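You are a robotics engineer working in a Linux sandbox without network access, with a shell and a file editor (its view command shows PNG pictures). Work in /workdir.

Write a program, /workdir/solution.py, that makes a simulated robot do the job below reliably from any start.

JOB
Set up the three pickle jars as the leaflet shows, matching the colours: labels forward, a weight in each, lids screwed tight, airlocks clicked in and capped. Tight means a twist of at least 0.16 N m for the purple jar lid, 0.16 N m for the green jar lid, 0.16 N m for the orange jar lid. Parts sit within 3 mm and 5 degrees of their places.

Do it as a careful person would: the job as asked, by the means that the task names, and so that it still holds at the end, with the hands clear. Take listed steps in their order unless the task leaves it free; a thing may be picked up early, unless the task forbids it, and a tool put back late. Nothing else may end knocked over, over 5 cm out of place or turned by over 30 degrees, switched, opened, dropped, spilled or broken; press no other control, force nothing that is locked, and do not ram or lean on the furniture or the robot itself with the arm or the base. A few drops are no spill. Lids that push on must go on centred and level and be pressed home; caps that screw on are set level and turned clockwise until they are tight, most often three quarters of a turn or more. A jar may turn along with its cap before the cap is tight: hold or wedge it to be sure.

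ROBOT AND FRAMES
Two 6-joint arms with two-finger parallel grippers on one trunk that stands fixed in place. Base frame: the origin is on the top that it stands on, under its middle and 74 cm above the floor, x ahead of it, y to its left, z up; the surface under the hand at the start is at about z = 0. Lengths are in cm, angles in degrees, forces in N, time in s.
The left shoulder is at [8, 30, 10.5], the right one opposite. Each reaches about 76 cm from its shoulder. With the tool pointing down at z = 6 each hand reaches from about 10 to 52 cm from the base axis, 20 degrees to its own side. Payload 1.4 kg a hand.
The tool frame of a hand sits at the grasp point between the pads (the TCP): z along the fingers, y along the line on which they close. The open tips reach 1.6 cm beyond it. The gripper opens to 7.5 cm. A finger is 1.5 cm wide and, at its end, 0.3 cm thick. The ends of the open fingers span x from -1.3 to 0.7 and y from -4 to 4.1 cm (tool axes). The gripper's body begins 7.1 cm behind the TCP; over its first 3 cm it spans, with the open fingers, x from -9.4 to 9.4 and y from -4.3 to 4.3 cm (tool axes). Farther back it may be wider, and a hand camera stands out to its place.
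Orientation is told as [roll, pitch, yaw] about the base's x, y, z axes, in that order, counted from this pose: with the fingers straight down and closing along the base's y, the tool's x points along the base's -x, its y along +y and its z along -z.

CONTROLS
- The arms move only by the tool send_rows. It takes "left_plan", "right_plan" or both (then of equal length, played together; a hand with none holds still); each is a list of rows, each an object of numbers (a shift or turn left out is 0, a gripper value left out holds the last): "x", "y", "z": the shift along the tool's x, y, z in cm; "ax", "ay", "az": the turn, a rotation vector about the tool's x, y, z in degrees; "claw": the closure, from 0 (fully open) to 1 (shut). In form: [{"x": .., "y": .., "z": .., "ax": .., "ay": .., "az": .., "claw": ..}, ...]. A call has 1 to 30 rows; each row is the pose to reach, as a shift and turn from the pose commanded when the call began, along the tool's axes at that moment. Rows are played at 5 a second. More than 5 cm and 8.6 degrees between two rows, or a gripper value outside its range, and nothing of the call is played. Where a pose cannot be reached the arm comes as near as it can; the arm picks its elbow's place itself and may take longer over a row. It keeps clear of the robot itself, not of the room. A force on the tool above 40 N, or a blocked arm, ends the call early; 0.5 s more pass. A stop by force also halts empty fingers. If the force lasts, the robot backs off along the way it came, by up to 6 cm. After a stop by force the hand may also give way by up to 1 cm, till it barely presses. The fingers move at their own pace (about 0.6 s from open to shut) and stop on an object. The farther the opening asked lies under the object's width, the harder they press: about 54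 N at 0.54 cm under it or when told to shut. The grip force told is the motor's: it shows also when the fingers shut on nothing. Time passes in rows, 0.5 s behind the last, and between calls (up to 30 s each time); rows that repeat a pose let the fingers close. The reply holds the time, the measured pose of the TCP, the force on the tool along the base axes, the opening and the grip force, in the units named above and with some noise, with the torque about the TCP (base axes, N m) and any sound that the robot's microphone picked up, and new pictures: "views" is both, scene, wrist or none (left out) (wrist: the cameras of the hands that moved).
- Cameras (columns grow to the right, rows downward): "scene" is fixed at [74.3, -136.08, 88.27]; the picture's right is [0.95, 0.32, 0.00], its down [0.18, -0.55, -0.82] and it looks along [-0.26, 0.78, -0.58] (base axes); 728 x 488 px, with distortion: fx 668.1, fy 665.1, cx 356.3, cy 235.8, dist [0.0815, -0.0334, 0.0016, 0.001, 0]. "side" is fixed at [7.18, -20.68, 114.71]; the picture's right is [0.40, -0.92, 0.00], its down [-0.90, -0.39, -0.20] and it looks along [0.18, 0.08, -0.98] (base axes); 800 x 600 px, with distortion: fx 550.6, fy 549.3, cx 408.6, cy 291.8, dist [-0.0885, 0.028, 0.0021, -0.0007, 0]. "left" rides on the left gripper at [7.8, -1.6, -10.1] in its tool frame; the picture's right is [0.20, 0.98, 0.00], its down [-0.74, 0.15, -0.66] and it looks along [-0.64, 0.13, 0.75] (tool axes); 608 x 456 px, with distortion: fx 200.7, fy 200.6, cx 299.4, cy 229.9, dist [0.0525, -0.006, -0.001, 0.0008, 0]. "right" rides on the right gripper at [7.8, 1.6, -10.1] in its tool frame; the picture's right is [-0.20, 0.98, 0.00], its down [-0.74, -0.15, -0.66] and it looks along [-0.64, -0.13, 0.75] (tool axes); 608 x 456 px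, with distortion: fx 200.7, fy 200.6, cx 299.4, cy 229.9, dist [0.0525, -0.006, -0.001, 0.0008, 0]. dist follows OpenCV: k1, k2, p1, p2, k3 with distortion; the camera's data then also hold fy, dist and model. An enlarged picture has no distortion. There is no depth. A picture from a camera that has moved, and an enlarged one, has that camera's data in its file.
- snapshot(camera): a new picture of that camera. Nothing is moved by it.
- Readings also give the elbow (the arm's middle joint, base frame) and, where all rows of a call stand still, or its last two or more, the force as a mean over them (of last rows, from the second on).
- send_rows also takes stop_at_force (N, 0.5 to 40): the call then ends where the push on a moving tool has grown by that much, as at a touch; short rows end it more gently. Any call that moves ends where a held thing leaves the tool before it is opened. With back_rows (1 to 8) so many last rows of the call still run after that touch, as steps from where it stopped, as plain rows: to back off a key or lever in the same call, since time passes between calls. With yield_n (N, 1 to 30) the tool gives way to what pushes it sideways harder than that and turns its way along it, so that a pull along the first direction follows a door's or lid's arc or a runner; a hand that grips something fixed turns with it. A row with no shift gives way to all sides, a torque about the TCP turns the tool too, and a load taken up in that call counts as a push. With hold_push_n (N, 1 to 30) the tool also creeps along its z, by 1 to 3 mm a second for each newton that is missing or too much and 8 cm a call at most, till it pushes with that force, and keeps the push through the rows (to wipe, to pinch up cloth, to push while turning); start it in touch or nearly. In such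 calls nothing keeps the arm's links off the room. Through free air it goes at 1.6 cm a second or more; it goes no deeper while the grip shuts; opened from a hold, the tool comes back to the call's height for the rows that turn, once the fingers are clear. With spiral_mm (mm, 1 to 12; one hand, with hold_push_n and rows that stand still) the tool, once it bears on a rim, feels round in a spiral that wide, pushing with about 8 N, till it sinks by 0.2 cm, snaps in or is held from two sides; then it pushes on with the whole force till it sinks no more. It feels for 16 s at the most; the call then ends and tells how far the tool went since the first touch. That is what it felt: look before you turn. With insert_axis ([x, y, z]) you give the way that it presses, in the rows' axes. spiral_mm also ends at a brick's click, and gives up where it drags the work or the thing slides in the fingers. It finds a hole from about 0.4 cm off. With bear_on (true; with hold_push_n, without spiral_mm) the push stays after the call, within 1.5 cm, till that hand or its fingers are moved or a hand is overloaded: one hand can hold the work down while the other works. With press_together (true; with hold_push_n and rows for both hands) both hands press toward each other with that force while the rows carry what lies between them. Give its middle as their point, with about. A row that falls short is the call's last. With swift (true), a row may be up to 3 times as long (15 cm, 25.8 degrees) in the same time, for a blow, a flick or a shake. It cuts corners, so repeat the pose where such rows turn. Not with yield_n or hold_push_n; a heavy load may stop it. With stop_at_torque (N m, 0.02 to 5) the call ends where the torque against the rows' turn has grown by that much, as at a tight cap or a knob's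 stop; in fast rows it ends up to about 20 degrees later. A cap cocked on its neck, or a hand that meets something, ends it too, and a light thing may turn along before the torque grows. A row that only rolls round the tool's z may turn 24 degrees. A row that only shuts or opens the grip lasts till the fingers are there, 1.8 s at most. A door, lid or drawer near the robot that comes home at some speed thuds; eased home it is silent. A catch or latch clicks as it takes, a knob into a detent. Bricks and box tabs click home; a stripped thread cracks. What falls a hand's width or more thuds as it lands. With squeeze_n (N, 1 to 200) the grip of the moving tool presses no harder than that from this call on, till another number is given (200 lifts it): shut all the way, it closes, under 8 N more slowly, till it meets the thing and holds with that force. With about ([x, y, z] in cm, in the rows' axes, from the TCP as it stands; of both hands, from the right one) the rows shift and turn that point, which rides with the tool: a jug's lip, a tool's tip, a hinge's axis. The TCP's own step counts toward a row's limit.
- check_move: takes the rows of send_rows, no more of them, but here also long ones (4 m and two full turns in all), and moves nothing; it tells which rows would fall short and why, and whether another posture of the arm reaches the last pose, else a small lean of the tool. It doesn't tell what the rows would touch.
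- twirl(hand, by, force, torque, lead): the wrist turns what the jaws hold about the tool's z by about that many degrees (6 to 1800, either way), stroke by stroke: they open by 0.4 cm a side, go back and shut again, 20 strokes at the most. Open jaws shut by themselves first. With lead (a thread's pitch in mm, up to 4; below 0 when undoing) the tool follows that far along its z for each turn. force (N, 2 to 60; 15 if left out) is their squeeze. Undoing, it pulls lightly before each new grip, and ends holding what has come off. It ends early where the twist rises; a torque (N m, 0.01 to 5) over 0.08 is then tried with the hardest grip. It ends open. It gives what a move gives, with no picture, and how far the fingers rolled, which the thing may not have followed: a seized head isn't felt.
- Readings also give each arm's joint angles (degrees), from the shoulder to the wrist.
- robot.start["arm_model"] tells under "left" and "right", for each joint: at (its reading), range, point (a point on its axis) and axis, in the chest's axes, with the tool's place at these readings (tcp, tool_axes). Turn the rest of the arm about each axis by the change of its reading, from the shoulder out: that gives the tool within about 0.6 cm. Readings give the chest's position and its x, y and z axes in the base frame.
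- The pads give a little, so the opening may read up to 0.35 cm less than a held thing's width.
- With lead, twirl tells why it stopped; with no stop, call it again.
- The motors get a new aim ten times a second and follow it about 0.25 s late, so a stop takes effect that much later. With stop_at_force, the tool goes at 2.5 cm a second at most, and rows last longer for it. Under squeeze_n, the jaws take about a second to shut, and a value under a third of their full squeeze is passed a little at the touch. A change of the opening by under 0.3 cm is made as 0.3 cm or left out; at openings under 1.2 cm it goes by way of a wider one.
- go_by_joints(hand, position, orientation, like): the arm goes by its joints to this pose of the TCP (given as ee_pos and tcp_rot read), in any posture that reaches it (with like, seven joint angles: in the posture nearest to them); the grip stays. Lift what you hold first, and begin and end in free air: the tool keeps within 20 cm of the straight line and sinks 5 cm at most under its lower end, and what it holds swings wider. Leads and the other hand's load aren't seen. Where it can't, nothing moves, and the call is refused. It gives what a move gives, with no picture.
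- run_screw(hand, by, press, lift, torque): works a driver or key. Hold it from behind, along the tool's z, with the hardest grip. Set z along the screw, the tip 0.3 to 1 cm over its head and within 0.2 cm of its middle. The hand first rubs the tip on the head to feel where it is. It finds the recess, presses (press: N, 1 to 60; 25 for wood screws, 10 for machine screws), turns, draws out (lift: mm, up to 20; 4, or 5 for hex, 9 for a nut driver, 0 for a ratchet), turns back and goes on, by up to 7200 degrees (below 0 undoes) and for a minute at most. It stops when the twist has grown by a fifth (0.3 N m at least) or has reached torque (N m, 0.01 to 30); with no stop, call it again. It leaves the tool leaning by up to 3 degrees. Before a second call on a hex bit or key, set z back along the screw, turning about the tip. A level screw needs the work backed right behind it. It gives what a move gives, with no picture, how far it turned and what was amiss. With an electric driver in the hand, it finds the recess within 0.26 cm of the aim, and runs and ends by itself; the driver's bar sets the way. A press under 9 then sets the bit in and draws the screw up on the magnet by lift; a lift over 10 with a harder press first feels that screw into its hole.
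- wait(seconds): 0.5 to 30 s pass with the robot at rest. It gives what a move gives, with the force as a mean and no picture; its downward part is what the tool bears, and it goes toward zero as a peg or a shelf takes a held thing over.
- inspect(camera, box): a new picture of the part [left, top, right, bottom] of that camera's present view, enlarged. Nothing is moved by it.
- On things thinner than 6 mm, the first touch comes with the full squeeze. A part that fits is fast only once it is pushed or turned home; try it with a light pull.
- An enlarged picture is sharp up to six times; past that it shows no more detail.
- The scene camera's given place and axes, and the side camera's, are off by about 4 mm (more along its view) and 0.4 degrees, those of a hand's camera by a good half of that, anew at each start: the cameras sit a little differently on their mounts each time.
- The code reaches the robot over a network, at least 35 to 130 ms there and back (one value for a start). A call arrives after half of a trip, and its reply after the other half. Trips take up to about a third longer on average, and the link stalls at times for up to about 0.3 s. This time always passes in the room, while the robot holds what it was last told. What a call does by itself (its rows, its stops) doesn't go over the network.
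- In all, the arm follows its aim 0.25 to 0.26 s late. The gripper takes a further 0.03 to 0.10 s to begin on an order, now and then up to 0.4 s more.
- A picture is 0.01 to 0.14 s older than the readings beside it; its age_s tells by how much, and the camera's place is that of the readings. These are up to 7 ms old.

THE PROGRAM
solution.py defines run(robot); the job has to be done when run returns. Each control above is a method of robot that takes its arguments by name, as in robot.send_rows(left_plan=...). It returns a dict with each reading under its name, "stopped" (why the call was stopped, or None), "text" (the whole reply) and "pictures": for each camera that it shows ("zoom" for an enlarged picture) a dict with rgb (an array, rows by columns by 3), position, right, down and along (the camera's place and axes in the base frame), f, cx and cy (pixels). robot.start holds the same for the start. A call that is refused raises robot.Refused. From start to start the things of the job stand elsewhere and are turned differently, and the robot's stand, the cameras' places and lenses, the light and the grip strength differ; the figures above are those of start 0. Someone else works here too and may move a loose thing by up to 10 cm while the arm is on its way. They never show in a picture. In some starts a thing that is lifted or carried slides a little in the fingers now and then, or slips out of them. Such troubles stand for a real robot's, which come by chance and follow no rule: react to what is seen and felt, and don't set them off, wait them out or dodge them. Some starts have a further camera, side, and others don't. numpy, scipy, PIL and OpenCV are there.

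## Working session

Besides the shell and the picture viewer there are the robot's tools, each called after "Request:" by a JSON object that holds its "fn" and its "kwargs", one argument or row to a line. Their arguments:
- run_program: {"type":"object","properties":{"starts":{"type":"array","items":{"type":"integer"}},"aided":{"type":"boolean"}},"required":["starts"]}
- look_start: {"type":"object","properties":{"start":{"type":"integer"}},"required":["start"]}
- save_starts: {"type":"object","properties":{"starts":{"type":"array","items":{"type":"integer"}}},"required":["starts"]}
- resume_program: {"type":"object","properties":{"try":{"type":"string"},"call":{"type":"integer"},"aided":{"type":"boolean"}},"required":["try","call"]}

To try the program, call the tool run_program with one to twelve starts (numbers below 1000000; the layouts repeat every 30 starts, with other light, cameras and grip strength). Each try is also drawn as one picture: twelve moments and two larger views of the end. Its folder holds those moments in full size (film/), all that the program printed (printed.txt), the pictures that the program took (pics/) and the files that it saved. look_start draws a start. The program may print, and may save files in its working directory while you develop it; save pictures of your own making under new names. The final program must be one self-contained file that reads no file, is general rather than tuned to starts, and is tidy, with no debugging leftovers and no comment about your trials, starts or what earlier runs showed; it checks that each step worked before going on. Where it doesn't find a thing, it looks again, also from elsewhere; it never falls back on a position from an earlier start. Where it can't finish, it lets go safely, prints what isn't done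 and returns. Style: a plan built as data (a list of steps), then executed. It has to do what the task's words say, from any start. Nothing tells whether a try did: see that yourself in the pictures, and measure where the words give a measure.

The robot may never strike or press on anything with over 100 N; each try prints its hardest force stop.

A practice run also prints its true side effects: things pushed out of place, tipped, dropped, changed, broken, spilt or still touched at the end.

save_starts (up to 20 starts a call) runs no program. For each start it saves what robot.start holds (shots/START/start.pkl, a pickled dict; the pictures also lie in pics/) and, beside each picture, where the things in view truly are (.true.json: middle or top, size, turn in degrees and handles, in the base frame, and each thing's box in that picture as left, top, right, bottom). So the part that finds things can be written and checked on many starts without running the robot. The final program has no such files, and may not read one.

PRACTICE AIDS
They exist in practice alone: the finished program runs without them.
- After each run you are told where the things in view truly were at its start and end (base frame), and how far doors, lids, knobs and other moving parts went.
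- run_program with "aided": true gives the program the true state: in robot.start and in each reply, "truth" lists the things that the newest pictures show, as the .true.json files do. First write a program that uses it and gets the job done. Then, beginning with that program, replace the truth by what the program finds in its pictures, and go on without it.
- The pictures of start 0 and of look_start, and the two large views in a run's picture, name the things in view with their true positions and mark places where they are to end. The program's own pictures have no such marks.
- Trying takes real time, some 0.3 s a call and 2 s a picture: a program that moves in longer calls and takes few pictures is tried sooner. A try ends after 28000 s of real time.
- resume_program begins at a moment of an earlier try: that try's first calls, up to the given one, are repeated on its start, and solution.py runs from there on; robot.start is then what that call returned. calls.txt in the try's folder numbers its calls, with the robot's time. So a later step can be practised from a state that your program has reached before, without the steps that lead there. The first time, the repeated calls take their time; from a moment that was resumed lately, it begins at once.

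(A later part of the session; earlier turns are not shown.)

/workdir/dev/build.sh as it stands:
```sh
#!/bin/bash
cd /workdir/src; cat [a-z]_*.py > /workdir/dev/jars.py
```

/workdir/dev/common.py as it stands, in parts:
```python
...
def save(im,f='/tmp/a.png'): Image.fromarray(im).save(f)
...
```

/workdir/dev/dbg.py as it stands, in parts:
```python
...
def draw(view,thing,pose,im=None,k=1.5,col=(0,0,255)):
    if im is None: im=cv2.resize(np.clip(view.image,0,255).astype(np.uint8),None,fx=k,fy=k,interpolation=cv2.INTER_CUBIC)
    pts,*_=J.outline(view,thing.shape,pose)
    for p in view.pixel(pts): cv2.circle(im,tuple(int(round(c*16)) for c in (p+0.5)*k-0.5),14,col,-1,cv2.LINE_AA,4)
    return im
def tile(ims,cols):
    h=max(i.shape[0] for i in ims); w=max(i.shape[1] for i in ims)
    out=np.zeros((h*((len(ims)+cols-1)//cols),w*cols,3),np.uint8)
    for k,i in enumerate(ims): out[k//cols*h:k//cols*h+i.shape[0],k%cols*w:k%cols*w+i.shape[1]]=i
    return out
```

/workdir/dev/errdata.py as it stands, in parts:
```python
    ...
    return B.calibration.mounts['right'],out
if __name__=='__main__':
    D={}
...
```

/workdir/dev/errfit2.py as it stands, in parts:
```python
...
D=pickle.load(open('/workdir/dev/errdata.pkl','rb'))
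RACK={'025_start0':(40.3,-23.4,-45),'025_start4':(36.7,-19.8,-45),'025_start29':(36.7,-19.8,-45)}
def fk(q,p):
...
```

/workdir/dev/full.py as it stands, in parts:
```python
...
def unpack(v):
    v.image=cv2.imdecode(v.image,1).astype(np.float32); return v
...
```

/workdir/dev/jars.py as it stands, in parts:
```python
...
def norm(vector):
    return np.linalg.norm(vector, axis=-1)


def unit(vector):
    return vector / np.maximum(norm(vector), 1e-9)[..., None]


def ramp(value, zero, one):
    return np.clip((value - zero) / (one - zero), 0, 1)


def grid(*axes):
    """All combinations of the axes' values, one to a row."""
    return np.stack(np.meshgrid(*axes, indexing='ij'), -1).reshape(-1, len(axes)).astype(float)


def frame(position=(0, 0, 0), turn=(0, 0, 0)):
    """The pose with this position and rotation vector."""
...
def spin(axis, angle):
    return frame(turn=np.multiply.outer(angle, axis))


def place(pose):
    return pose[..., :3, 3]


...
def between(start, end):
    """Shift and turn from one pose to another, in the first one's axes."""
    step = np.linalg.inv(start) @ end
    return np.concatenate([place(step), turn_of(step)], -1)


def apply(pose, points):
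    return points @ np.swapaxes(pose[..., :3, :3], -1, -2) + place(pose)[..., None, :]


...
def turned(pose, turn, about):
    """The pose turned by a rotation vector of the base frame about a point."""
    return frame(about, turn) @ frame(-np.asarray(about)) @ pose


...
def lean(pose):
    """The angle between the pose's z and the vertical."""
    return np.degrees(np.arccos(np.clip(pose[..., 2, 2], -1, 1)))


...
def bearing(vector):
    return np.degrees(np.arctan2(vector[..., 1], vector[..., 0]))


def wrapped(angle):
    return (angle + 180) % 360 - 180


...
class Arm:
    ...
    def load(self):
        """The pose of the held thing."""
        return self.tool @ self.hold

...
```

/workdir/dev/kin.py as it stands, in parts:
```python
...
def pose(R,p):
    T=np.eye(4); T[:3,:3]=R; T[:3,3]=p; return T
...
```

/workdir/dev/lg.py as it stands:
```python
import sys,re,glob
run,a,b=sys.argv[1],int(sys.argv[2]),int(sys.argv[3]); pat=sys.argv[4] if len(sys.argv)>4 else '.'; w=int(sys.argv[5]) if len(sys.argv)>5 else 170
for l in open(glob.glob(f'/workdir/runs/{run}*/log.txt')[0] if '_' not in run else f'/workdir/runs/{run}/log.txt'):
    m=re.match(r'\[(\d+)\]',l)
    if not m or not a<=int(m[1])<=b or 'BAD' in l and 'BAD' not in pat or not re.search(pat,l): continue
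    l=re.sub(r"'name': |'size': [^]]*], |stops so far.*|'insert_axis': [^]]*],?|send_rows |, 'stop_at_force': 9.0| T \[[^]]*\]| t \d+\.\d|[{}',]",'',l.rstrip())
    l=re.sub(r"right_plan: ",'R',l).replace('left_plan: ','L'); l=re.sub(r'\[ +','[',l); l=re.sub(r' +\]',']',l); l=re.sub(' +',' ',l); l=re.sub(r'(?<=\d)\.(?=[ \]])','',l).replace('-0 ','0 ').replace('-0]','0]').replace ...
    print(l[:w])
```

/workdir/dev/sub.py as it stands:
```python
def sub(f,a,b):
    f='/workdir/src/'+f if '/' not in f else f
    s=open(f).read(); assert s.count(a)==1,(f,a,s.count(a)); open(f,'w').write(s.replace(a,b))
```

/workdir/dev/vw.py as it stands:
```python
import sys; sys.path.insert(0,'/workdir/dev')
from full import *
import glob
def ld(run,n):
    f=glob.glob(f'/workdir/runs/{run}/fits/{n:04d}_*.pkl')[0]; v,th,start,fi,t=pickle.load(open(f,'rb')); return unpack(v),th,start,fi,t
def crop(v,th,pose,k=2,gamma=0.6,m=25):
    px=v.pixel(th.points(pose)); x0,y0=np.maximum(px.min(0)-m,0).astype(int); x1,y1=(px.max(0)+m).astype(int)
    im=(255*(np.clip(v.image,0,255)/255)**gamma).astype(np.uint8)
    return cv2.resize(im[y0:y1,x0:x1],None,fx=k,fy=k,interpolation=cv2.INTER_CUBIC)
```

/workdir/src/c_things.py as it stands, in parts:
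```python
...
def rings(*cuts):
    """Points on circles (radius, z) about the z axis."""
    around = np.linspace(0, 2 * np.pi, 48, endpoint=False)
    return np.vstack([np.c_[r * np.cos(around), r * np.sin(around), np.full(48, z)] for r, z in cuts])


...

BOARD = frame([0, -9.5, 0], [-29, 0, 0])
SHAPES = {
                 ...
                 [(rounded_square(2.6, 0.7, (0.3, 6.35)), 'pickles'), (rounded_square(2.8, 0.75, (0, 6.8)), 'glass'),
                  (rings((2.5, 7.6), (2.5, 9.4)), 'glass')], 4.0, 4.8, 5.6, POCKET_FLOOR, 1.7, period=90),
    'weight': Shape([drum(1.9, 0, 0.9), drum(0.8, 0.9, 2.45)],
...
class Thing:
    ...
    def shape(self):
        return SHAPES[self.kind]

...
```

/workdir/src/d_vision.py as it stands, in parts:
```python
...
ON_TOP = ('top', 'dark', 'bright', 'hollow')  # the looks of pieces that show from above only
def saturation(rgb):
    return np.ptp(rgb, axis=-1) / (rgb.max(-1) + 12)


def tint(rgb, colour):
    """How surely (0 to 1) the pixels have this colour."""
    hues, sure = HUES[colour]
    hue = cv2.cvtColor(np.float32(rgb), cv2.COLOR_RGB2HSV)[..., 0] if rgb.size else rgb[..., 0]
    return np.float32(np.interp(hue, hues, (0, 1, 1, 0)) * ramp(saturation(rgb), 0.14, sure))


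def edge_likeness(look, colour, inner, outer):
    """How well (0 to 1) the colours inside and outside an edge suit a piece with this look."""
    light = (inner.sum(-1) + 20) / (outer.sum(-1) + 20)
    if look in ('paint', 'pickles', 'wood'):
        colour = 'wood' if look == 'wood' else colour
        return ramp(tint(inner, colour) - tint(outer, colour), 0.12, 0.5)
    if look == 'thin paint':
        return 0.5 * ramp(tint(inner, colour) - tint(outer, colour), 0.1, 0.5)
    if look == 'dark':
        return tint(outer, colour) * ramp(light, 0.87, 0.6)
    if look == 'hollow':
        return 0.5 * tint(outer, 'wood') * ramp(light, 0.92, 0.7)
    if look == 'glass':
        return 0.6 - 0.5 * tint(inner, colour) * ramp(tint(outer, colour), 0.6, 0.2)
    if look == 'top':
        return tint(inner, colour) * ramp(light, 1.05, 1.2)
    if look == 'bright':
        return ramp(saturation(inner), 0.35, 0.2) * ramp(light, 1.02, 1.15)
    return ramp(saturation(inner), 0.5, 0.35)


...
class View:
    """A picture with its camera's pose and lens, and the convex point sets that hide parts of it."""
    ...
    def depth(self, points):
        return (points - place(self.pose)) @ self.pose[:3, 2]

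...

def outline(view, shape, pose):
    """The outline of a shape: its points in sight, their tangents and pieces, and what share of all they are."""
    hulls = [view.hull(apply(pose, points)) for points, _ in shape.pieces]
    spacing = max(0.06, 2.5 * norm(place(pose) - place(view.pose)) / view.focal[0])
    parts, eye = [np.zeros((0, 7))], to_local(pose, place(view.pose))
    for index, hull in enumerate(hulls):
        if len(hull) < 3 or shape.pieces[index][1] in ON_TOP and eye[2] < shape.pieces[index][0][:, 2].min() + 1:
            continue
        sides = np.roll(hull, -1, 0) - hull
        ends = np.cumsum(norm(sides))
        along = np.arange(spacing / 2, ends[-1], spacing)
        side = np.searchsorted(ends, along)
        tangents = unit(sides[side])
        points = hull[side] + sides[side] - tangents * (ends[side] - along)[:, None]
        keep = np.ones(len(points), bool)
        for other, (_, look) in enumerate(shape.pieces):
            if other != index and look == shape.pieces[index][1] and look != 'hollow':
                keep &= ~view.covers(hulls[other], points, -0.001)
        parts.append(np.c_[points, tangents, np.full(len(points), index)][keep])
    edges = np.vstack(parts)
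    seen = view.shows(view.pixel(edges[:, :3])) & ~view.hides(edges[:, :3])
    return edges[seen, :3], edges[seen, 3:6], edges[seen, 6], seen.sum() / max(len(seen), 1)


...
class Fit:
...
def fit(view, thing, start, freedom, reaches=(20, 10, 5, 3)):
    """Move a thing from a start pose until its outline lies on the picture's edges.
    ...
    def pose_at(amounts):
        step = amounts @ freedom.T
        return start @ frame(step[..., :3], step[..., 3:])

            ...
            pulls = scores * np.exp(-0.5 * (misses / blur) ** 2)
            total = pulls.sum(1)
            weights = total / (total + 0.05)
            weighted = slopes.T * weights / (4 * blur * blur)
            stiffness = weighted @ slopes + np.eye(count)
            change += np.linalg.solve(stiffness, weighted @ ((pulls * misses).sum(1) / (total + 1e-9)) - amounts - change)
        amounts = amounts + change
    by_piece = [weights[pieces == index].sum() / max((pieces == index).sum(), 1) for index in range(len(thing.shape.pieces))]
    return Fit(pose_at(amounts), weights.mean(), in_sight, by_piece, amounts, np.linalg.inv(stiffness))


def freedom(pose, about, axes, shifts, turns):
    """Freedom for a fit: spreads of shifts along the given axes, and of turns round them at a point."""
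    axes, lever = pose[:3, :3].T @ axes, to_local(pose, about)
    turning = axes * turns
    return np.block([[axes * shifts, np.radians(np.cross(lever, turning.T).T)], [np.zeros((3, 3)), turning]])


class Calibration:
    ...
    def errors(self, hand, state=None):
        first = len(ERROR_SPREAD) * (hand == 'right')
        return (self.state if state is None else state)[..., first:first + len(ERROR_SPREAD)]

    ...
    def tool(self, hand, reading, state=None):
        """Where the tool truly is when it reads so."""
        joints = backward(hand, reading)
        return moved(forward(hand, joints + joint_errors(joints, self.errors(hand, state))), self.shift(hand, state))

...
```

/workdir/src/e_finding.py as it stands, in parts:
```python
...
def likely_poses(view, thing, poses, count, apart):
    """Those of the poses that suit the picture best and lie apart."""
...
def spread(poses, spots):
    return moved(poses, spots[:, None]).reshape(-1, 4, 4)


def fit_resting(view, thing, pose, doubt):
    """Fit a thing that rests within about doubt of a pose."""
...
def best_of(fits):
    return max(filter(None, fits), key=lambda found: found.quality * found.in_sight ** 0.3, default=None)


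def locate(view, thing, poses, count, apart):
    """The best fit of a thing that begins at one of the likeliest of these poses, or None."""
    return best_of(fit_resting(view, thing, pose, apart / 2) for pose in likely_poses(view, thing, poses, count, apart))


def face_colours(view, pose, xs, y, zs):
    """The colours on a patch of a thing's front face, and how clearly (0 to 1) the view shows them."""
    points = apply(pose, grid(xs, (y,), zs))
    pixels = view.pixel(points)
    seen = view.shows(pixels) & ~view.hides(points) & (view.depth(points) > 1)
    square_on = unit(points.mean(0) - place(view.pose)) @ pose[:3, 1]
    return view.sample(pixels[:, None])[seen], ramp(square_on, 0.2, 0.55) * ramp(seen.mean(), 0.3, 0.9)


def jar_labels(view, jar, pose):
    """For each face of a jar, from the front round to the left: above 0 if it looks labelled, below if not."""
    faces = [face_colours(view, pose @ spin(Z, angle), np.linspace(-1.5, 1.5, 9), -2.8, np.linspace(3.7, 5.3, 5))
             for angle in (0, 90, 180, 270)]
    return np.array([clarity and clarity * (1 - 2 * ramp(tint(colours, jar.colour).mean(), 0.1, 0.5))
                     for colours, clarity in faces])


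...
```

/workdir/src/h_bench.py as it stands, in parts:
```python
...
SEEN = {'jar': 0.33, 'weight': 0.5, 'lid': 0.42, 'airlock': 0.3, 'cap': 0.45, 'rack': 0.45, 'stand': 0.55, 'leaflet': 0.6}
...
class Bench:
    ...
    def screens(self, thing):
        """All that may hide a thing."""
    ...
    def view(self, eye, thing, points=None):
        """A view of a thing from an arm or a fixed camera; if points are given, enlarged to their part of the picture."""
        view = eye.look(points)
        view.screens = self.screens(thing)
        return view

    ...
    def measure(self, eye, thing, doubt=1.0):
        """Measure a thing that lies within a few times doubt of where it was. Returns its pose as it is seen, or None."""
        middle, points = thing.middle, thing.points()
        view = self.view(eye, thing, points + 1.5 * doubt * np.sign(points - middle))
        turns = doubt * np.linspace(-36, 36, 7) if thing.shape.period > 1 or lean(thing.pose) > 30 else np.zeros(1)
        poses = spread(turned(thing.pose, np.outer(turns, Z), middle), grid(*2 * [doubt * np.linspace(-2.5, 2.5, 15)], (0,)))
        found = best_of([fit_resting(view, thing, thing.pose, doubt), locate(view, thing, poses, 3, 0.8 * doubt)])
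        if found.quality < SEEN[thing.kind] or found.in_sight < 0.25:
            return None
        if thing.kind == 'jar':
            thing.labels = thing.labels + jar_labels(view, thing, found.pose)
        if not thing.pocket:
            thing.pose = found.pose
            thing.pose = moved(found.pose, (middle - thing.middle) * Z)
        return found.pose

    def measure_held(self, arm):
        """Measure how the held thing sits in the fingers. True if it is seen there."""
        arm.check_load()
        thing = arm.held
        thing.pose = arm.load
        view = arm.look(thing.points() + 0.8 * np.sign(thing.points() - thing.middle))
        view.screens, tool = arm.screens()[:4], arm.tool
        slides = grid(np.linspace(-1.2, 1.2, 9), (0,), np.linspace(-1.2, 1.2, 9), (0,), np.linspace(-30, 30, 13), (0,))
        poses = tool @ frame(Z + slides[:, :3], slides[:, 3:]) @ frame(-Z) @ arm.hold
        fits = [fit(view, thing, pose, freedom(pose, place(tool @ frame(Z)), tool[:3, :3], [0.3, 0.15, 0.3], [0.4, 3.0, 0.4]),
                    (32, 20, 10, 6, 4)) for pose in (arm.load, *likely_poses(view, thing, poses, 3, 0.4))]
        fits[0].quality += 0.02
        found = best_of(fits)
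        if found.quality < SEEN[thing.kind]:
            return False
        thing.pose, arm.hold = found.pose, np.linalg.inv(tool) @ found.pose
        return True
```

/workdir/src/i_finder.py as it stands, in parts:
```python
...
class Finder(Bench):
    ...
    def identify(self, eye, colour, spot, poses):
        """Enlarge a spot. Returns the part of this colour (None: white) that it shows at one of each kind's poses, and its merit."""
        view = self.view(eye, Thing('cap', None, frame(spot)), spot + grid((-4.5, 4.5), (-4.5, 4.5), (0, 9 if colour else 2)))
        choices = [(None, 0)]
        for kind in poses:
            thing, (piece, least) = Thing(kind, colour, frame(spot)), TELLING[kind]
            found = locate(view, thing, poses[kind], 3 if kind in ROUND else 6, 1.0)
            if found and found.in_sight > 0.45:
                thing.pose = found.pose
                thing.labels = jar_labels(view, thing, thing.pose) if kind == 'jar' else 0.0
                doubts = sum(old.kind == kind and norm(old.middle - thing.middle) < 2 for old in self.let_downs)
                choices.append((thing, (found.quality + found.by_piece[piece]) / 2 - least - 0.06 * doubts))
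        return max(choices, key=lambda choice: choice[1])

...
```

View /tmp/m.png

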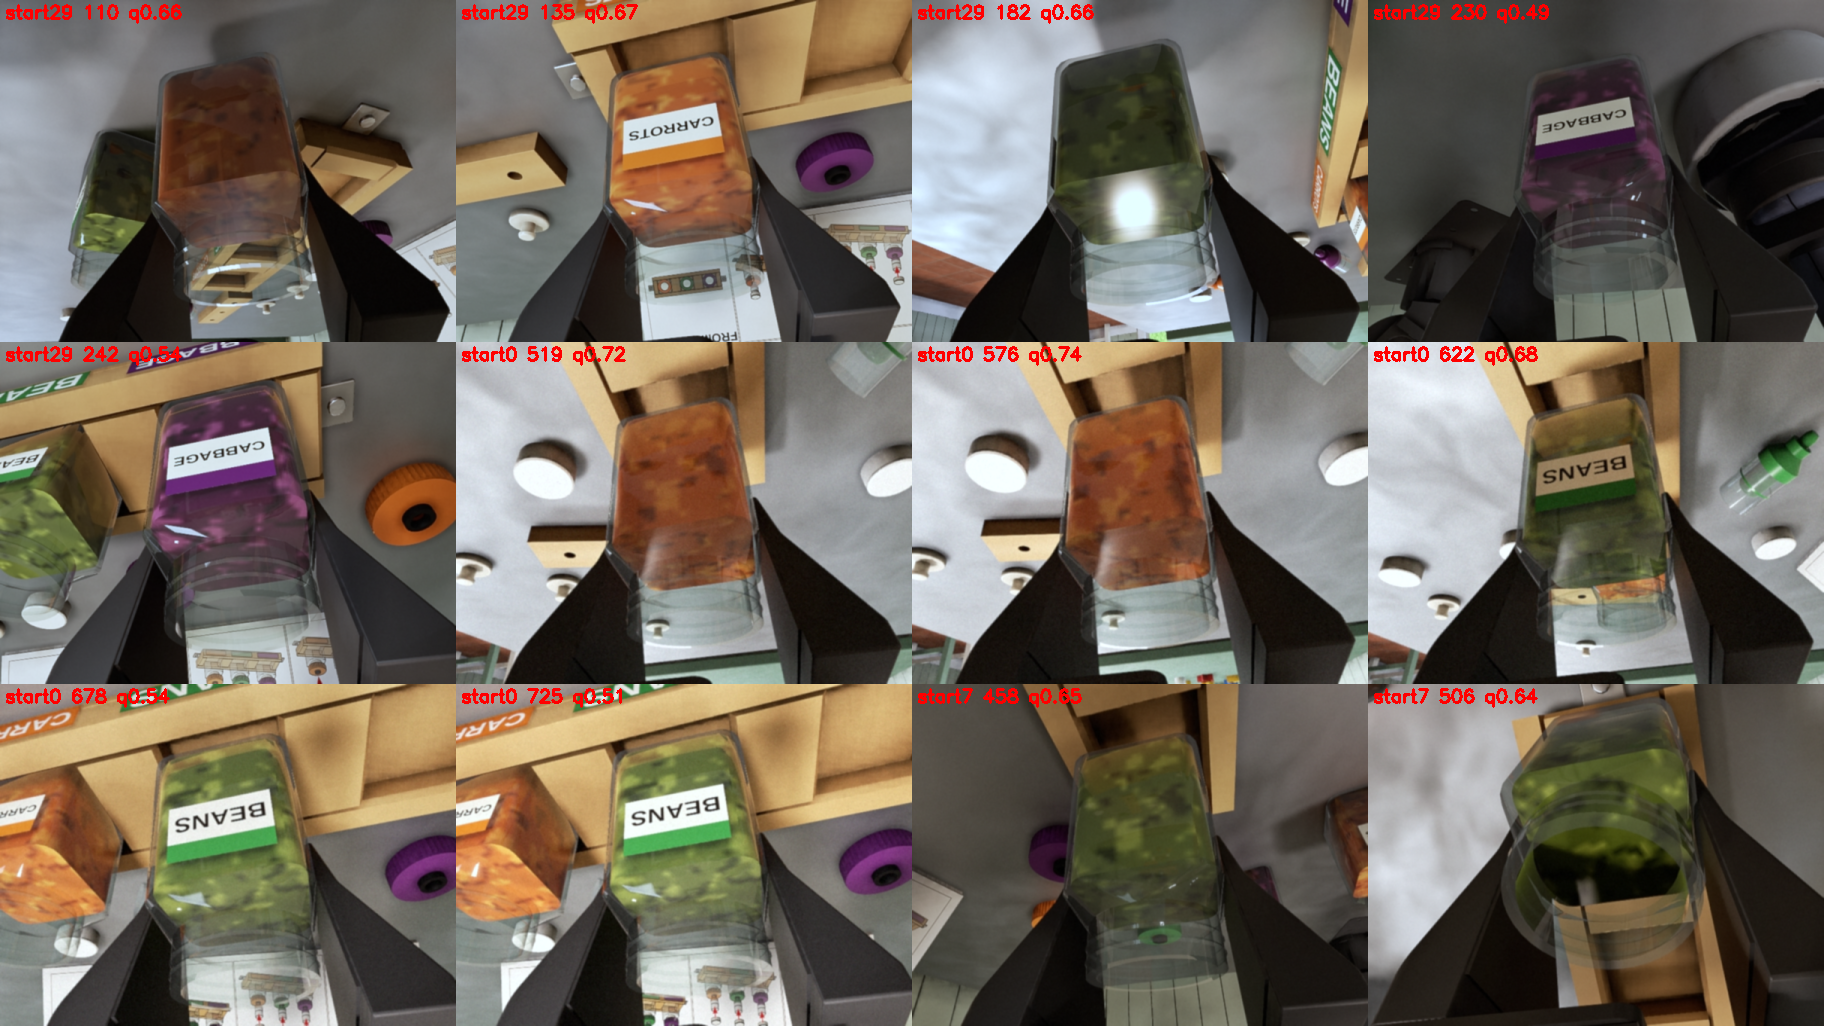

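```bash
cd /workdir/dev && python - <<'EOF'
from sub import sub
sub('c_things.py','''BOARD = frame''','''LABEL = grid((-1.85, 1.85), (-2.8,), (3.22, 4.96))  # the white field on a jar's front
FACES = spin(Z, np.arange(0, 360, 90))
BOARD = frame''')
sub('c_things.py','''(rings((2.5, 7.6), (2.5, 9.4)), 'glass')], 4.0''','''(rings((2.5, 7.6), (2.5, 9.4)), 'glass'), *((label, 'label') for label in apply(FACES, LABEL))],
                 4.0''')
sub('d_vision.py','''    if look == 'top':''','''    if look == 'label':
        return ramp((inner.min(-1) + 10) / (outer.min(-1) + 10), 1.2, 1.6) * ramp(saturation(outer) - saturation(inner), 0.04, 0.16)
    if look == 'top':''')
sub('d_vision.py','''def outline(view, shape, pose):''','''def turned_away(piece, eye):
    """Whether a piece that shows from one side only has its back to the eye."""
    points, look = piece
    middle = points.mean(0)
    if look == 'label':
        return unit(eye - middle) @ unit(middle * [1, 1, 0]) < 0.15
    return look in ON_TOP and eye[2] < points[:, 2].min() + 1


def outline(view, shape, pose):''')
sub('d_vision.py','''shape.pieces[index][1] in ON_TOP and eye[2] < shape.pieces[index][0][:, 2].min() + 1:''','''turned_away(shape.pieces[index], eye):''')
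sub('d_vision.py',"""look != 'hollow':""","""look not in ('hollow', 'label'):""")
sub('d_vision.py','''    return Fit(pose_at(amounts), weights.mean(), in_sight,''','''    due = np.array([look != 'label' for _, look in thing.shape.pieces])[pieces.astype(int)]
    return Fit(pose_at(amounts), weights.sum() / max(due.sum(), 12), in_sight,''')
sub('e_finding.py','''def jar_labels(view, jar, pose):
    """For each face of a jar, from the front round to the left: above 0 if it looks labelled, below if not."""
    faces = [face_colours(view, pose @ spin(Z, angle), np.linspace(-1.5, 1.5, 9), -2.8, np.linspace(3.7, 5.3, 5))
             for angle in (0, 90, 180, 270)]
    return np.array([clarity and clarity * (1 - 2 * ramp(tint(colours, jar.colour).mean(), 0.1, 0.5))
                     for colours, clarity in faces])''','''def note_labels(view, jar, found):
    """Add what a fit shows to the evidence for each face of a jar: above 0 if it looks labelled, below if not."""
    faces = [face_colours(view, pose, np.linspace(-1.5, 1.5, 9), -2.8, np.linspace(3.5, 4.7, 5)) for pose in found.pose @ FACES]
    bare = np.array([clarity and clarity * ramp(tint(colours, jar.colour).mean(), 0.2, 0.5) for colours, clarity in faces])
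    labelled = ramp(np.array(found.by_piece[-4:]), 0.3, 0.6)
    jar.labels = np.clip(jar.labels + 2 * labelled - bare * (1 - labelled), -1, 2)''')
sub('h_bench.py','''            thing.labels = thing.labels + jar_labels(view, thing, found.pose)''','''            note_labels(view, thing, found)''')
sub('i_finder.py','''                thing.labels = jar_labels(view, thing, thing.pose) if kind == 'jar' else 0.0
''','''                if kind == 'jar':
                    note_labels(view, thing, found)
''')
EOF
./build.sh; cat > jarfit.py <<'EOF'
from vw import *
from multiprocessing import Pool
def one(fn):
    v,th,s,f,t=pickle.load(open(fn,'rb')); v=unpack(v); tag=fn.split('/')[-1][5:-8]; name=fn.split('/')[3][9:]+' '+fn.split('/')[-1][:4]
    if t is None or t['tilt']>15: return
    th=Thing('jar',th.colour,s,getattr(th,'pocket',None))
    if tag=='measure_held':
        mount=MOUNT[fn.split('/')[3]]; tool=v.pose@np.linalg.inv(mount); hold=np.linalg.inv(tool)@s
        slides = grid(np.linspace(-1.2, 1.2, 9), (0,), np.linspace(-1.2, 1.2, 9), (0,), np.linspace(-30, 30, 13), (0,))
        poses = tool @ frame(Z + slides[:, :3], slides[:, 3:]) @ frame(-Z) @ hold
        fits = [fit(v, th, pose, freedom(pose, place(tool @ frame(Z)), tool[:3, :3], [0.3, 0.15, 0.3], [0.4, 3.0, 0.4]),(32, 20, 10, 6, 4)) for pose in (s, *likely_poses(v, th, poses, 3, 0.4))]
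        q0=fits[0].quality; g=best_of(fits); ex='q0 %.2f'%q0
    else:
        middle=th.middle; doubt=1
        turns = doubt * np.linspace(-36, 36, 7)
        poses = spread(turned(th.pose, np.outer(turns, Z), middle), grid(*2 * [doubt * np.linspace(-2.5, 2.5, 15)], (0,)))
        g = best_of([fit_resting(v, th, th.pose, doubt), locate(v, th, poses, 3, 0.8 * doubt)]); ex=''
    note_labels(v,th,g)
    face=round(wrapped(t['yaw']-bearing(g.pose[:3,0]))/90)%4
    ye=wrapped(4*(t['yaw']-bearing(g.pose[:3,0])))/4
    bad=th.labels[face]<-0.3 or np.delete(th.labels,face).max()>0.3
    return f"{name} {tag[-4:]} {th.colour[:3]} d{v.depth(th.middle):3.0f} q {f.quality:.2f}>{g.quality:.2f} {ex} lab {np.roll(np.array(g.by_piece[-4:]),-face).round(1)} ev {np.roll(th.labels,-face).round(1)} err {(place(g.pose@frame(4.7*Z))-t['centre']).round(1)} yaw {ye:.0f} lean {lean(g.pose):.0f}/{t['tilt']} {'WRONG' if bad else ''}".replace('. ',' ').replace('.]',']').replace('  ',' ').replace('  ',' ')
MOUNT={}
for r in ('025_start29','025_start0','025_start7'):
    n,B,_=pickle.load(open(glob.glob(f'/workdir/runs/{r}/cp_00*')[0],'rb')); e=B.calibration.errors('right'); MOUNT[r]=frame(e[12:15],e[15:])@B.calibration.mounts['right']
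if __name__=='__main__':
    fs=[f for r in MOUNT for f in sorted(glob.glob(f'/workdir/runs/{r}/fits/*measure*_jar.pkl'))]
    with Pool(2) as p: out=[o for o in p.map(one,fs) if o]
    open('/tmp/jarfit.txt','w').write('\n'.join(out))
EOF
OMP_NUM_THREADS=1 python jarfit.py; wc -l /tmp/jarfit.txt; grep held /tmp/jarfit.txt; echo; grep WRONG /tmp/jarfit.txt
```

```text
141 /tmp/jarfit.txt
29 0110 held ora d 14 q 0.66>0.64 q0 0.64 lab [0 0 0 0] ev [ 0 -1 0 0] err [ 1.4 -0.5 0.1] yaw -0 lean 1/0 
29 0113 held ora d 14 q 0.76>0.73 q0 0.73 lab [0 0 0 0] ev [ 0 -1 0 0] err [ 1 -0.8 -0.1] yaw 1 lean 0/1 
29 0132 held ora d 14 q 0.79>0.99 q0 0.99 lab [0.9 0 0 0 ] ev [2 0 0 0] err [ 0.7 -1.3 -0.1] yaw 1 lean 2/0 
29 0135 held ora d 14 q 0.67>0.88 q0 0.88 lab [0.9 0 0 0 ] ev [2 0 0 0] err [ 1.3 -0.8 -0.2] yaw 1 lean 0/0 
29 0140 held ora d 14 q 0.68>0.89 q0 0.88 lab [0.9 0 0 0 ] ev [2 0 0 0] err [ 1.1 -0.7 -0.2] yaw 0 lean 0/1 
29 0146 held ora d 14 q 0.65>0.88 q0 0.87 lab [0.9 0 0 0 ] ev [2 0 0 0] err [ 1.1 -0.8 -0.2] yaw 0 lean 1/0 
29 0182 held gre d 14 q 0.66>0.64 q0 0.64 lab [0 0 0 0] ev [ 0 0 0 -1] err [ 1.1 -0.9 -0 ] yaw 1 lean 1/0 
29 0185 held gre d 14 q 0.69>0.68 q0 0.68 lab [0 0 0 0.1] ev [ 0 0 0 -0.2] err [ 1.2 -1 -0.3] yaw 0 lean 3/1 
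29 0189 held gre d 14 q 0.68>0.66 q0 0.66 lab [0 0 0 0] ev [ 0 0 0 -0.3] err [ 1.1 -0.9 -0.1] yaw 0 lean 3/4 
29 0194 held gre d 14 q 0.65>0.63 q0 0.63 lab [0 0 0 0] ev [ 0 0 0 -0.1] err [ 1.3 -0.8 -0.1] yaw 1 lean 1/1 
29 0230 held pur d 15 q 0.49>0.69 q0 0.69 lab [0.9 0 0 0 ] ev [2 0 0 0] err [ 1.2 -0 0.5] yaw -0 lean 2/0 
29 0232 held pur d 15 q 0.46>0.75 q0 0.75 lab [0.9 0 0 0 ] ev [2 0 0 0] err [ 1.4 -0.5 -0.1] yaw 1 lean 2/1 
29 0236 held pur d 16 q 0.51>0.67 q0 0.59 lab [0.9 0 0 0 ] ev [2 0 0 0] err [ 1.3 -0.6 -0.2] yaw 0 lean 6/5 
29 0242 held pur d 15 q 0.54>0.72 q0 0.72 lab [0.9 0 0 0 ] ev [2 0 0 0] err [ 1.2 -0.6 -0.1] yaw -0 lean 8/8 
0 0517 held ora d 14 q 0.72>0.71 q0 0.71 lab [0 0 0 0] ev [ 0 0 -1 0] err [ 0.7 0.2 -0.1] yaw 0 lean 1/0 
0 0519 held ora d 14 q 0.72>0.70 q0 0.69 lab [0 0 0 0] ev [ 0 0 -1 0] err [ 0.9 -0.2 -0.1] yaw 1 lean 0/2 
0 0522 held ora d 14 q 0.74>0.72 q0 0.72 lab [0 0 0 0] ev [ 0 0 -1 0] err [ 0.8 0 -0.1] yaw 1 lean 1/1 
0 0531 held ora d 14 q 0.74>0.72 q0 0.72 lab [0 0 0 0] ev [ 0 0 -1 0] err [ 0.9 -0 -0.2] yaw 1 lean 0/1 
0 0573 held ora d 14 q 0.62>0.61 q0 0.61 lab [0 0 0 0] ev [ 0 0 0 -1] err [ 0.8 0.1 -0.1] yaw 1 lean 0/0 
0 0576 held ora d 14 q 0.74>0.72 q0 0.72 lab [0 0 0 0] ev [ 0 0 0 -1] err [ 0.9 0.1 -0.1] yaw 1 lean 1/1 
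0 0580 held ora d 14 q 0.70>0.68 q0 0.67 lab [0 0 0 0] ev [ 0 0 0 -1] err [ 1 0 -0.1] yaw 0 lean 2/1 
0 0583 held ora d 14 q 0.70>0.68 q0 0.68 lab [0 0 0 0] ev [ 0 0 0 -1] err [ 0.9 0.1 -0.1] yaw 1 lean 1/1 
0 0619 held gre d 14 q 0.54>0.74 q0 0.74 lab [0.9 0 0 0 ] ev [2 0 0 0] err [0.6 0.5 0.2] yaw -0 lean 2/0 
0 0622 held gre d 14 q 0.68>0.81 q0 0.81 lab [0.7 0 0 0 ] ev [2 0 0 0] err [ 1 0.1 -0.1] yaw 0 lean 2/3 
0 0625 held gre d 14 q 0.64>0.78 q0 0.78 lab [0.6 0 0 0 ] ev [2 0 0 0] err [ 1 0.1 -0.1] yaw 0 lean 0/1 
0 0628 held gre d 14 q 0.64>0.77 q0 0.77 lab [0.6 0 0 0 ] ev [2 0 0 0] err [ 0.9 0 -0.1] yaw 0 lean 0/1 
0 0672 held gre d 14 q 0.64>0.78 q0 0.78 lab [0.6 0 0 0 ] ev [2 0 0 0] err [ 1 0 -0.2] yaw 0 lean 1/0 
0 0674 held gre d 14 q 0.50>0.69 q0 0.69 lab [0.9 0 0 0 ] ev [2 0 0 0] err [ 1 0.3 -0.1] yaw 0 lean 0/1 
0 0678 held gre d 15 q 0.54>0.70 q0 0.60 lab [0.9 0 0 0 ] ev [2 0 0 0] err [ 1 0.3 -0.1] yaw -0 lean 4/5 
0 0683 held gre d 15 q 0.62>0.63 q0 0.55 lab [0.5 0 0 0 ] ev [1 0 0 0] err [ 1.1 0.3 -0.4] yaw 0 lean 1/6 
0 0698 held gre d 14 q 0.51>0.74 q0 0.74 lab [0.9 0 0 0 ] ev [2 0 0 0] err [ 1 0.1 -0.2] yaw -0 lean 5/6 
0 0700 held gre d 15 q 0.63>0.83 q0 0.83 lab [0.9 0 0 0 ] ev [2 0 0 0] err [ 1 -0 -0.1] yaw 1 lean 7/8 
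0 0716 held gre d 14 q 0.60>0.79 q0 0.79 lab [0.9 0 0 0 ] ev [2 0 0 0] err [ 0.9 0.1 -0 ] yaw -0 lean 0/1 
0 0719 held gre d 14 q 0.46>0.69 q0 0.69 lab [0.9 0 0 0 ] ev [2 0 0 0] err [ 0.9 0.3 -0.1] yaw 0 lean 0/1 
0 0725 held gre d 15 q 0.51>0.69 q0 0.59 lab [0.9 0 0 0 ] ev [2 0 0 0] err [ 1 0.2 -0.2] yaw -0 lean 5/6 
0 0731 held gre d 15 q 0.48>0.57 q0 0.55 lab [0.5 0 0 0 ] ev [1 0 0 0] err [ 1.3 0.2 -0.6] yaw -0 lean 2/5 
7 0455 held gre d 14 q 0.71>0.69 q0 0.69 lab [0 0 0 0] ev [ 0 0 -1 0] err [-0.3 -0.3 0.1] yaw -0 lean 0/0 
7 0458 held gre d 14 q 0.65>0.64 q0 0.64 lab [0 0 0 0] ev [ 0 0 -1 0] err [-0.4 -0 -0 ] yaw 1 lean 1/1 
7 0461 held gre d 14 q 0.62>0.60 q0 0.60 lab [0 0 0 0] ev [ 0 0 -1 0] err [-0.3 0.1 -0 ] yaw 0 lean 1/1 
7 0465 held gre d 14 q 0.64>0.62 q0 0.62 lab [0 0 0 0] ev [ 0 0 -1 0] err [-0.2 0.1 -0 ] yaw 0 lean 0/1 
7 0499 held gre d 14 q 0.59>0.56 q0 0.56 lab [0 0 0 0] ev [0 0 0 0] err [-0.5 -0.3 0 ] yaw -1 lean 1/1 
```

```bash
cd /workdir/dev && python - <<'EOF'
from sub import sub
sub('h_bench.py','''        view.screens, tool = arm.screens()[:4], arm.tool
        slides = grid(np.linspace(-1.2, 1.2, 9), (0,), np.linspace(-1.2, 1.2, 9), (0,), np.linspace(-30, 30, 13), (0,))
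        poses = tool @ frame(Z + slides[:, :3], slides[:, 3:]) @ frame(-Z) @ arm.hold
        fits = [fit(view, thing, pose, freedom(pose, place(tool @ frame(Z)), tool[:3, :3], [0.3, 0.15, 0.3], [0.4, 3.0, 0.4]),
                    (32, 20, 10, 6, 4)) for pose in (arm.load, *likely_poses(view, thing, poses, 3, 0.4))]
        fits[0].quality += 0.02
        found = best_of(fits)
        if found.quality < SEEN[thing.kind]:
            return False
        thing.pose, arm.hold = found.pose, np.linalg.inv(tool) @ found.pose
        return True''','''        view.screens = arm.screens()[:4]
        found = fit_held(view, thing, arm.tool, arm.hold)
        if found.quality < SEEN[thing.kind]:
            return False
        if thing.kind == 'jar':
            note_labels(view, thing, found)
        thing.pose, arm.hold = found.pose, np.linalg.inv(arm.tool) @ found.pose
        return True''')
sub('e_finding.py','''def face_colours(''','''def fit_held(view, thing, tool, hold):
    """Fit a thing that may have slid and turned between the pads."""
    def fit_from(pose, play, reaches):
        leeway = freedom(pose, place(tool @ frame(Z)), tool[:3, :3], [0.3 * play, 0.15, 0.3 * play], [0.4, 3.0 * play, 0.4])
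        return fit(view, thing, pose, leeway, reaches)

    slides = grid(np.linspace(-1.2, 1.2, 9), (0,), np.linspace(-1.2, 1.2, 9), (0,), np.linspace(-30, 30, 13), (0,))
    poses = tool @ frame(Z + slides[:, :3], slides[:, 3:]) @ frame(-Z) @ hold
    unmoved = fit_from(tool @ hold, 1, (20, 10, 6, 4))
    others = [fit_from(pose, 2, (48, 32, 20, 10, 6, 4)) for pose in (tool @ hold, *likely_poses(view, thing, poses, 3, 0.4))]
    return max(unmoved, best_of(others), key=lambda found: found.quality + 0.04 * (found is unmoved))


def face_colours(''')
EOF
./build.sh; cat > heldtest.py <<'EOF'
from vw import *
from multiprocessing import Pool
MOUNT={}
for r in ('025_start29','025_start0','025_start7','025_start4'):
    n,B,_=pickle.load(open(glob.glob(f'/workdir/runs/{r}/cp_00*')[0],'rb')); e=B.calibration.errors('right'); MOUNT[r]=frame(e[12:15],e[15:])@B.calibration.mounts['right']
def one(fn):
    v,th,s,f,t=pickle.load(open(fn,'rb')); v=unpack(v); name=fn.split('/')[3][9:]+' '+fn.split('/')[-1][:4]
    th=Thing(th.kind,th.colour,s); tool=v.pose@np.linalg.inv(MOUNT[fn.split('/')[3]]); hold=np.linalg.inv(tool)@f.pose
    g=fit_held(v,th,tool,hold); rng=np.random.default_rng(1); res=[g]; t0=time.process_time()
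    for k in range(6):
        d=rng.uniform(-1,1,3)*[0.8,0.8,12]
        h=frame(Z+[d[0],0,d[1]],d[2]*Y)@frame(-Z)@np.linalg.inv(tool)@g.pose
        res.append(fit_held(v,th,tool,h))
    b=best_of(res); e=np.array([between(b.pose,r.pose) for r in res])
    if th.kind!='jar': e[:,5]=0
    return th.kind,f"{name} {str(th):14s} q {b.quality:.2f} lab {max(b.by_piece[-4:]) if th.kind=='jar' else 0:.1f} lean {lean(b.pose):.0f}/{t and t['tilt']} miss "+' '.join(f'{norm(x[:3]):.1f}/{norm(x[3:]):.0f}({r.quality:.2f})' for x,r in zip(e,res) if norm(x[:3])>0.15 or norm(x[3:])>2.5),sum(norm(e[:,:3])>0.15),(time.process_time()-t0)/6
if __name__=='__main__':
    fs=[f for r in MOUNT for f in sorted(glob.glob(f'/workdir/runs/{r}/fits/*measure_held_{sys.argv[1]}.pkl'))]
    with Pool(2) as p: out=p.map(one,fs)
    for k in sorted({o[0] for o in out}): print(k,sum(o[0]==k for o in out)*7,'misses',sum(o[2] for o in out if o[0]==k),'time',np.mean([o[3] for o in out if o[0]==k]).round(2))
    print('\n'.join(o[1] for o in out if o[2])[:5000])
EOF
OMP_NUM_THREADS=1 python heldtest.py '*'
```

```text
airlock 28 misses 0 time 0.55
jar 308 misses 27 time 0.68
stand 70 misses 19 time 0.29
weight 28 misses 0 time 0.17
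29 0182 green jar      q 0.64 lab 0.0 lean 1/0 miss 0.5/5(0.60)
29 0230 purple jar     q 0.70 lab 0.9 lean 2/0 miss 0.6/2(0.64) 0.6/2(0.65) 0.2/1(0.65) 0.6/2(0.65) 0.6/2(0.64)
0 0397 stand          q 0.90 lab 0.0 lean 1/1 miss 0.5/1(0.83)
0 0573 orange jar     q 0.61 lab 0.0 lean 0/0 miss 0.4/6(0.57)
0 0580 orange jar     q 0.69 lab 0.0 lean 2/1 miss 0.2/2(0.68) 0.2/3(0.68) 0.2/3(0.68)
7 0461 green jar      q 0.60 lab 0.0 lean 1/1 miss 0.2/1(0.57) 0.2/1(0.58)
7 0499 green jar      q 0.70 lab 0.0 lean 19/1 miss 1.4/13(0.58)
7 0502 green jar      q 0.60 lab 0.0 lean 27/27 miss 2.1/18(0.61) 2.1/18(0.61) 0.5/1(0.49) 2.1/18(0.61) 2.5/18(0.56)
7 0506 green jar      q 0.63 lab 0.0 lean 1/18 miss 1.6/9(0.49) 1.8/13(0.51) 1.6/9(0.52) 1.1/0(0.55)
7 0514 green jar      q 0.62 lab 0.0 lean 1/18 miss 2.6/28(0.44) 0.8/0(0.45) 1.9/16(0.49) 0.8/0(0.61) 1.9/16(0.50)
4 0278 stand          q 0.73 lab 0.0 lean 5/5 miss 0.6/3(0.11) 1.5/6(0.33)
4 0280 stand          q 0.76 lab 0.0 lean 8/9 miss 1.5/9(0.37) 0.5/1(0.21) 1.6/9(0.32)
4 0293 stand          q 0.49 lab 0.0 lean 2/13 miss 0.7/1(0.47) 0.9/1(0.42) 1.0/2(0.33) 1.0/2(0.42) 0.2/1(0.48) 0.3/2(0.49)
4 0304 stand          q 0.28 lab 0.0 lean 15/15 miss 0.4/14(0.02) 1.3/22(0.02) 0.5/15(0.02) 0.4/12(0.02) 1.1/20(0.02) 0.3/17(0.02)
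4 0306 stand          q 0.37 lab 0.0 lean 15/15 miss 0.9/10(0.12)
```

```bash
cd /workdir/dev && cat > /tmp/t1.py <<'EOF'
from heldtest import *
v,th,s,f,t=ld('025_start29',230); th=Thing(th.kind,th.colour,s); tool=v.pose@np.linalg.inv(MOUNT['025_start29'])
res=[]; rng=np.random.default_rng(1); g=fit_held(v,th,tool,np.linalg.inv(tool)@f.pose); res=[g]
for k in range(6):
    d=rng.uniform(-1,1,3)*[0.8,0.8,12]; res.append(fit_held(v,th,tool,frame(Z+[d[0],0,d[1]],d[2]*Y)@frame(-Z)@np.linalg.inv(tool)@g.pose))
res.sort(key=lambda r:r.quality); ims=[]
for r in (res[0],res[-1]):
    print(r.quality,np.round(r.by_piece,2),between(s,r.pose),place(r.pose@frame(4.7*Z))-t['centre'])
    w=View.__new__(View); w.__dict__.update(v.__dict__); w.image=255*(np.clip(v.image,0,255)/255)**0.55
    ims.append(dbg.draw(w,th,r.pose,k=2)[80:880,350:900])
Image.fromarray(dbg.tile(ims,2)).save('/tmp/m.png')
EOF
PYTHONPATH=. python /tmp/t1.py; python lg.py 025_start7 485 525 . 150
```

```text
[485] m green jar ok q 0.54 vis 0.64 moved [0 -0.1 -0.1 -0.1 0 -0.4] at [32.01 -15.18 5.42] lean 0.1 err [0.01 -0.18 -0.08] tilt 0 yaw 180.0 90 side l
[486] m green jar ok q 0.43 vis 1.00 moved [0 0 -0.2 0 0 0.1] at [32 -15.2 5.32] lean 0.1 err [0 -0.2 -0.18] tilt 0 yaw 180.0 90 scene labels [-0.2 -0
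[487] R1 pos [33.81 -21.31 12.46] F [1.1 -0.4 2.1] w 7.18 0.0
[488] m green jar ok q 0.57 vis 1.00 moved [0.1 0.6 -0.1 0.1 0 1.1] at [31.37 -15.12 5.37] lean 0.1 err [-0.63 -0.12 -0.13] tilt 0 yaw 180.0 91 right 
[488] == pick green jar@[31.37 -15.12 4.8] Move(right cost 5.7 final to [31.88 -15.19 3] tilts [10.06 10])
[489] R2 pos [33.81 -21.35 12.39] F [1.84 -0.04 0.27] w 7.49 0.1
[490] R18 pos [31.4 -14.44 13.24] F [2.4 1.7 1.2] w 7.49 0.0
[491] m green jar ok q 0.55 vis 1.00 moved [-0.2 -0.1 0 0.1 -0.1 -0.7] at [31.47 -15.35 5.46] lean 0.1 err [-0.53 -0.35 -0.04] tilt 0 yaw 180.0 90 rig
[492] R1 pos [31.56 -14.86 13.31] F [0.8 0.9 0.8] w 7.49 0.0
[493] m green jar ok q 0.52 vis 1.00 moved [0 0 -0.1 0.1 -0.1 -0.2] at [31.49 -15.39 5.41] lean 0.2 err [-0.51 -0.39 -0.09] tilt 0 yaw 180.0 90 right 
[494] R13 pos [31.35 -14.98 7.21] F [-0.2 -0.1 0.7] w 7.49 0.0
[495] R2 pos [31.52 -14.97 6.45] F [-1.7 -2.3 0.0] w 7.49 0.0
[496] R5 squeeze_n: 50 pos [31.59 -14.97 6.4] F [-1.45 -0.22 0.67] w 5.58 47.6
[497] R4 pos [31.67 -14.7 9.09] F [0.7 0.5 -3.6] w 5.58 47.7
[498] R1 pos [31.55 -14.74 9.33] F [1.5 0.6 -2.5] w 5.58 48.3
[499] held green jar ok q 0.59 vis 0.61 moved [3.4 0.1 -0.7 -0.2 -27 -0.4] at [31.42 -13.86 7.11] lean 27.6 err [-0.58 0.94 -1.19] tilt 1 yaw 179.0 89
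[500] R30 pos [31.41 -15.3 14.34] F [3.3 1.0 -2.2] w 5.58 47.8
[501] R4 pos [32.25 -15.0 11.74] F [0.1 -0.5 -1.7] w 5.58 47.7
[502] held green jar ok q 0.61 vis 0.66 moved [-0.7 -0.2 1.4 0.3 8.8 -0.3] at [31.62 -15.14 10.46] lean 8.7 err [-0.38 -0.64 -0.44] tilt 27 yaw -1.0 -
[503] sight_rack rack NO q 0.42 vis 0.25 moved [-0.1 -0.3 0.1 -0.4 0.1 -0.1] at [31.56 -25.12 1.27] lean 0.4 right
[504] R6 pos [32.45 -14.62 9.41] F [-0.1 -1.1 -2.7] w 5.58 48.5
[505] R1 pos [32.57 -14.82 9.18] F [2.6 -0.1 -2.2] w 5.58 48.5
[506] held green jar ok q 0.64 vis 0.66 moved [0 -0.1 0 -0.2 -0.1 -0.2] at [31.9 -15.15 7.9] lean 0.3 err [-0.5 -0.55 -0.4] tilt 18 yaw 0.0 -90 right 
[507] sight_rack rack ok q 0.49 vis 0.28 moved [-0.3 -0.4 0 -0.5 0.4 0] at [31.49 -24.95 1.24] lean 0.7 right
[508] R1 pos [32.35 -14.7 9.15] F [1.8 -0.3 -2.4] w 5.58 47.7
[509] R1 pos [32.35 -14.73 9.19] F [-0.5 0.6 -3.3] w 5.58 48.1
[510] R1 pos [32.29 -14.74 9.16] F [2.0 -0.1 -2.2] w 5.58 48.1
[511] R1 pos [32.1 -14.7 9.07] F [2.0 -0.6 -2.7] w 5.58 47.3
[512] R1 pos [32.13 -14.82 9.07] F [-1.8 0.2 -2.7] w 5.58 48.3
[513] R1 pos [32.15 -14.71 9.16] F [-1.1 -0.4 -4.3] w 5.58 47.5
[514] held green jar ok q 0.64 vis 0.66 moved [0.1 0 0 -0.2 -0.3 0.1] at [31.56 -15.16 7.84] lean 0.5 err [-0.44 -0.66 -0.46] tilt 18 yaw 0.0 -90 righ
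[515] R1 pos [32.13 -14.72 9.11] F [1.4 -0.4 -3.6] w 5.58 47.7
[516] R4 pos [32.04 -14.6 7.64] F [2.2 -4.3 3.4] w 5.58 47.9
[517] R1 pos [32.03 -14.61 7.62] F [1.2 -4.5 3.6] w 5.58 48.1
[518] R1 pos [32.03 -14.62 7.59] F [-0.3 -5.0 4.1] w 5.58 48.1
[519] R1 pos [32.02 -14.6 7.58] F [-0.3 -7.3 7.1] w 5.58 47.7
[520] R6 hold_push_n: 3 pos [32.03 -14.56 7.62] F [-0.4 -4.48 2.32] w 5.58 48.3
[521] R2 pos [32.32 -14.42 7.73] F [0.39 -1.4 1.47] w 7.18 0.1
[522] R7 pos [32.36 -14.47 14.66] F [-0.2 0.0 -0.8] w 7.18 0.1
[523] ~ jar of beans [32.0 -14.5 8.3] -> [31.9 -17.2 5.3] yaw 0.0 -2.0 tilt 63
[523] m green jar ok q 0.47 vis 1.00 moved [0.4 0 -0.4 2.3 -0.1 -0.3] at [31.63 -15.55 5.09] lean 2.3 err [-0.27 1.65 -0.21] tilt 63 yaw -2.0 -90 righ
[523] !! put_in the green jar does not sit right
[523] !! seat_jar the green jar does not sit right
[523] == recover
[524] wait seconds: 0.5 pos [32.37 -14.46 14.68] F [-0.11 0.28 -0.9] w 7.18 0.2
[525] wait seconds: 0.5 pos [32.37 -14.46 14.68] F [0.23 0.08 -0.84] w 7.18 0.1
[525] == search
[525] == seat_jar green
[525] == put_in jar greenTraceback (most recent call last):
  File "/tmp/t1.py", line 1, in <module>
    from heldtest import *
  File "/workdir/dev/heldtest.py", line 1, in <module>
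    from vw import *
  File "/workdir/dev/vw.py", line 2, in <module>
    from full import *
  File "/workdir/dev/full.py", line 2, in <module>
    from harness import *
  File "/workdir/dev/harness.py", line 1, in <module>
    import sys, os, time, pickle, numpy as np, cv2
ModuleNotFoundError: No module named 'cv2'
```

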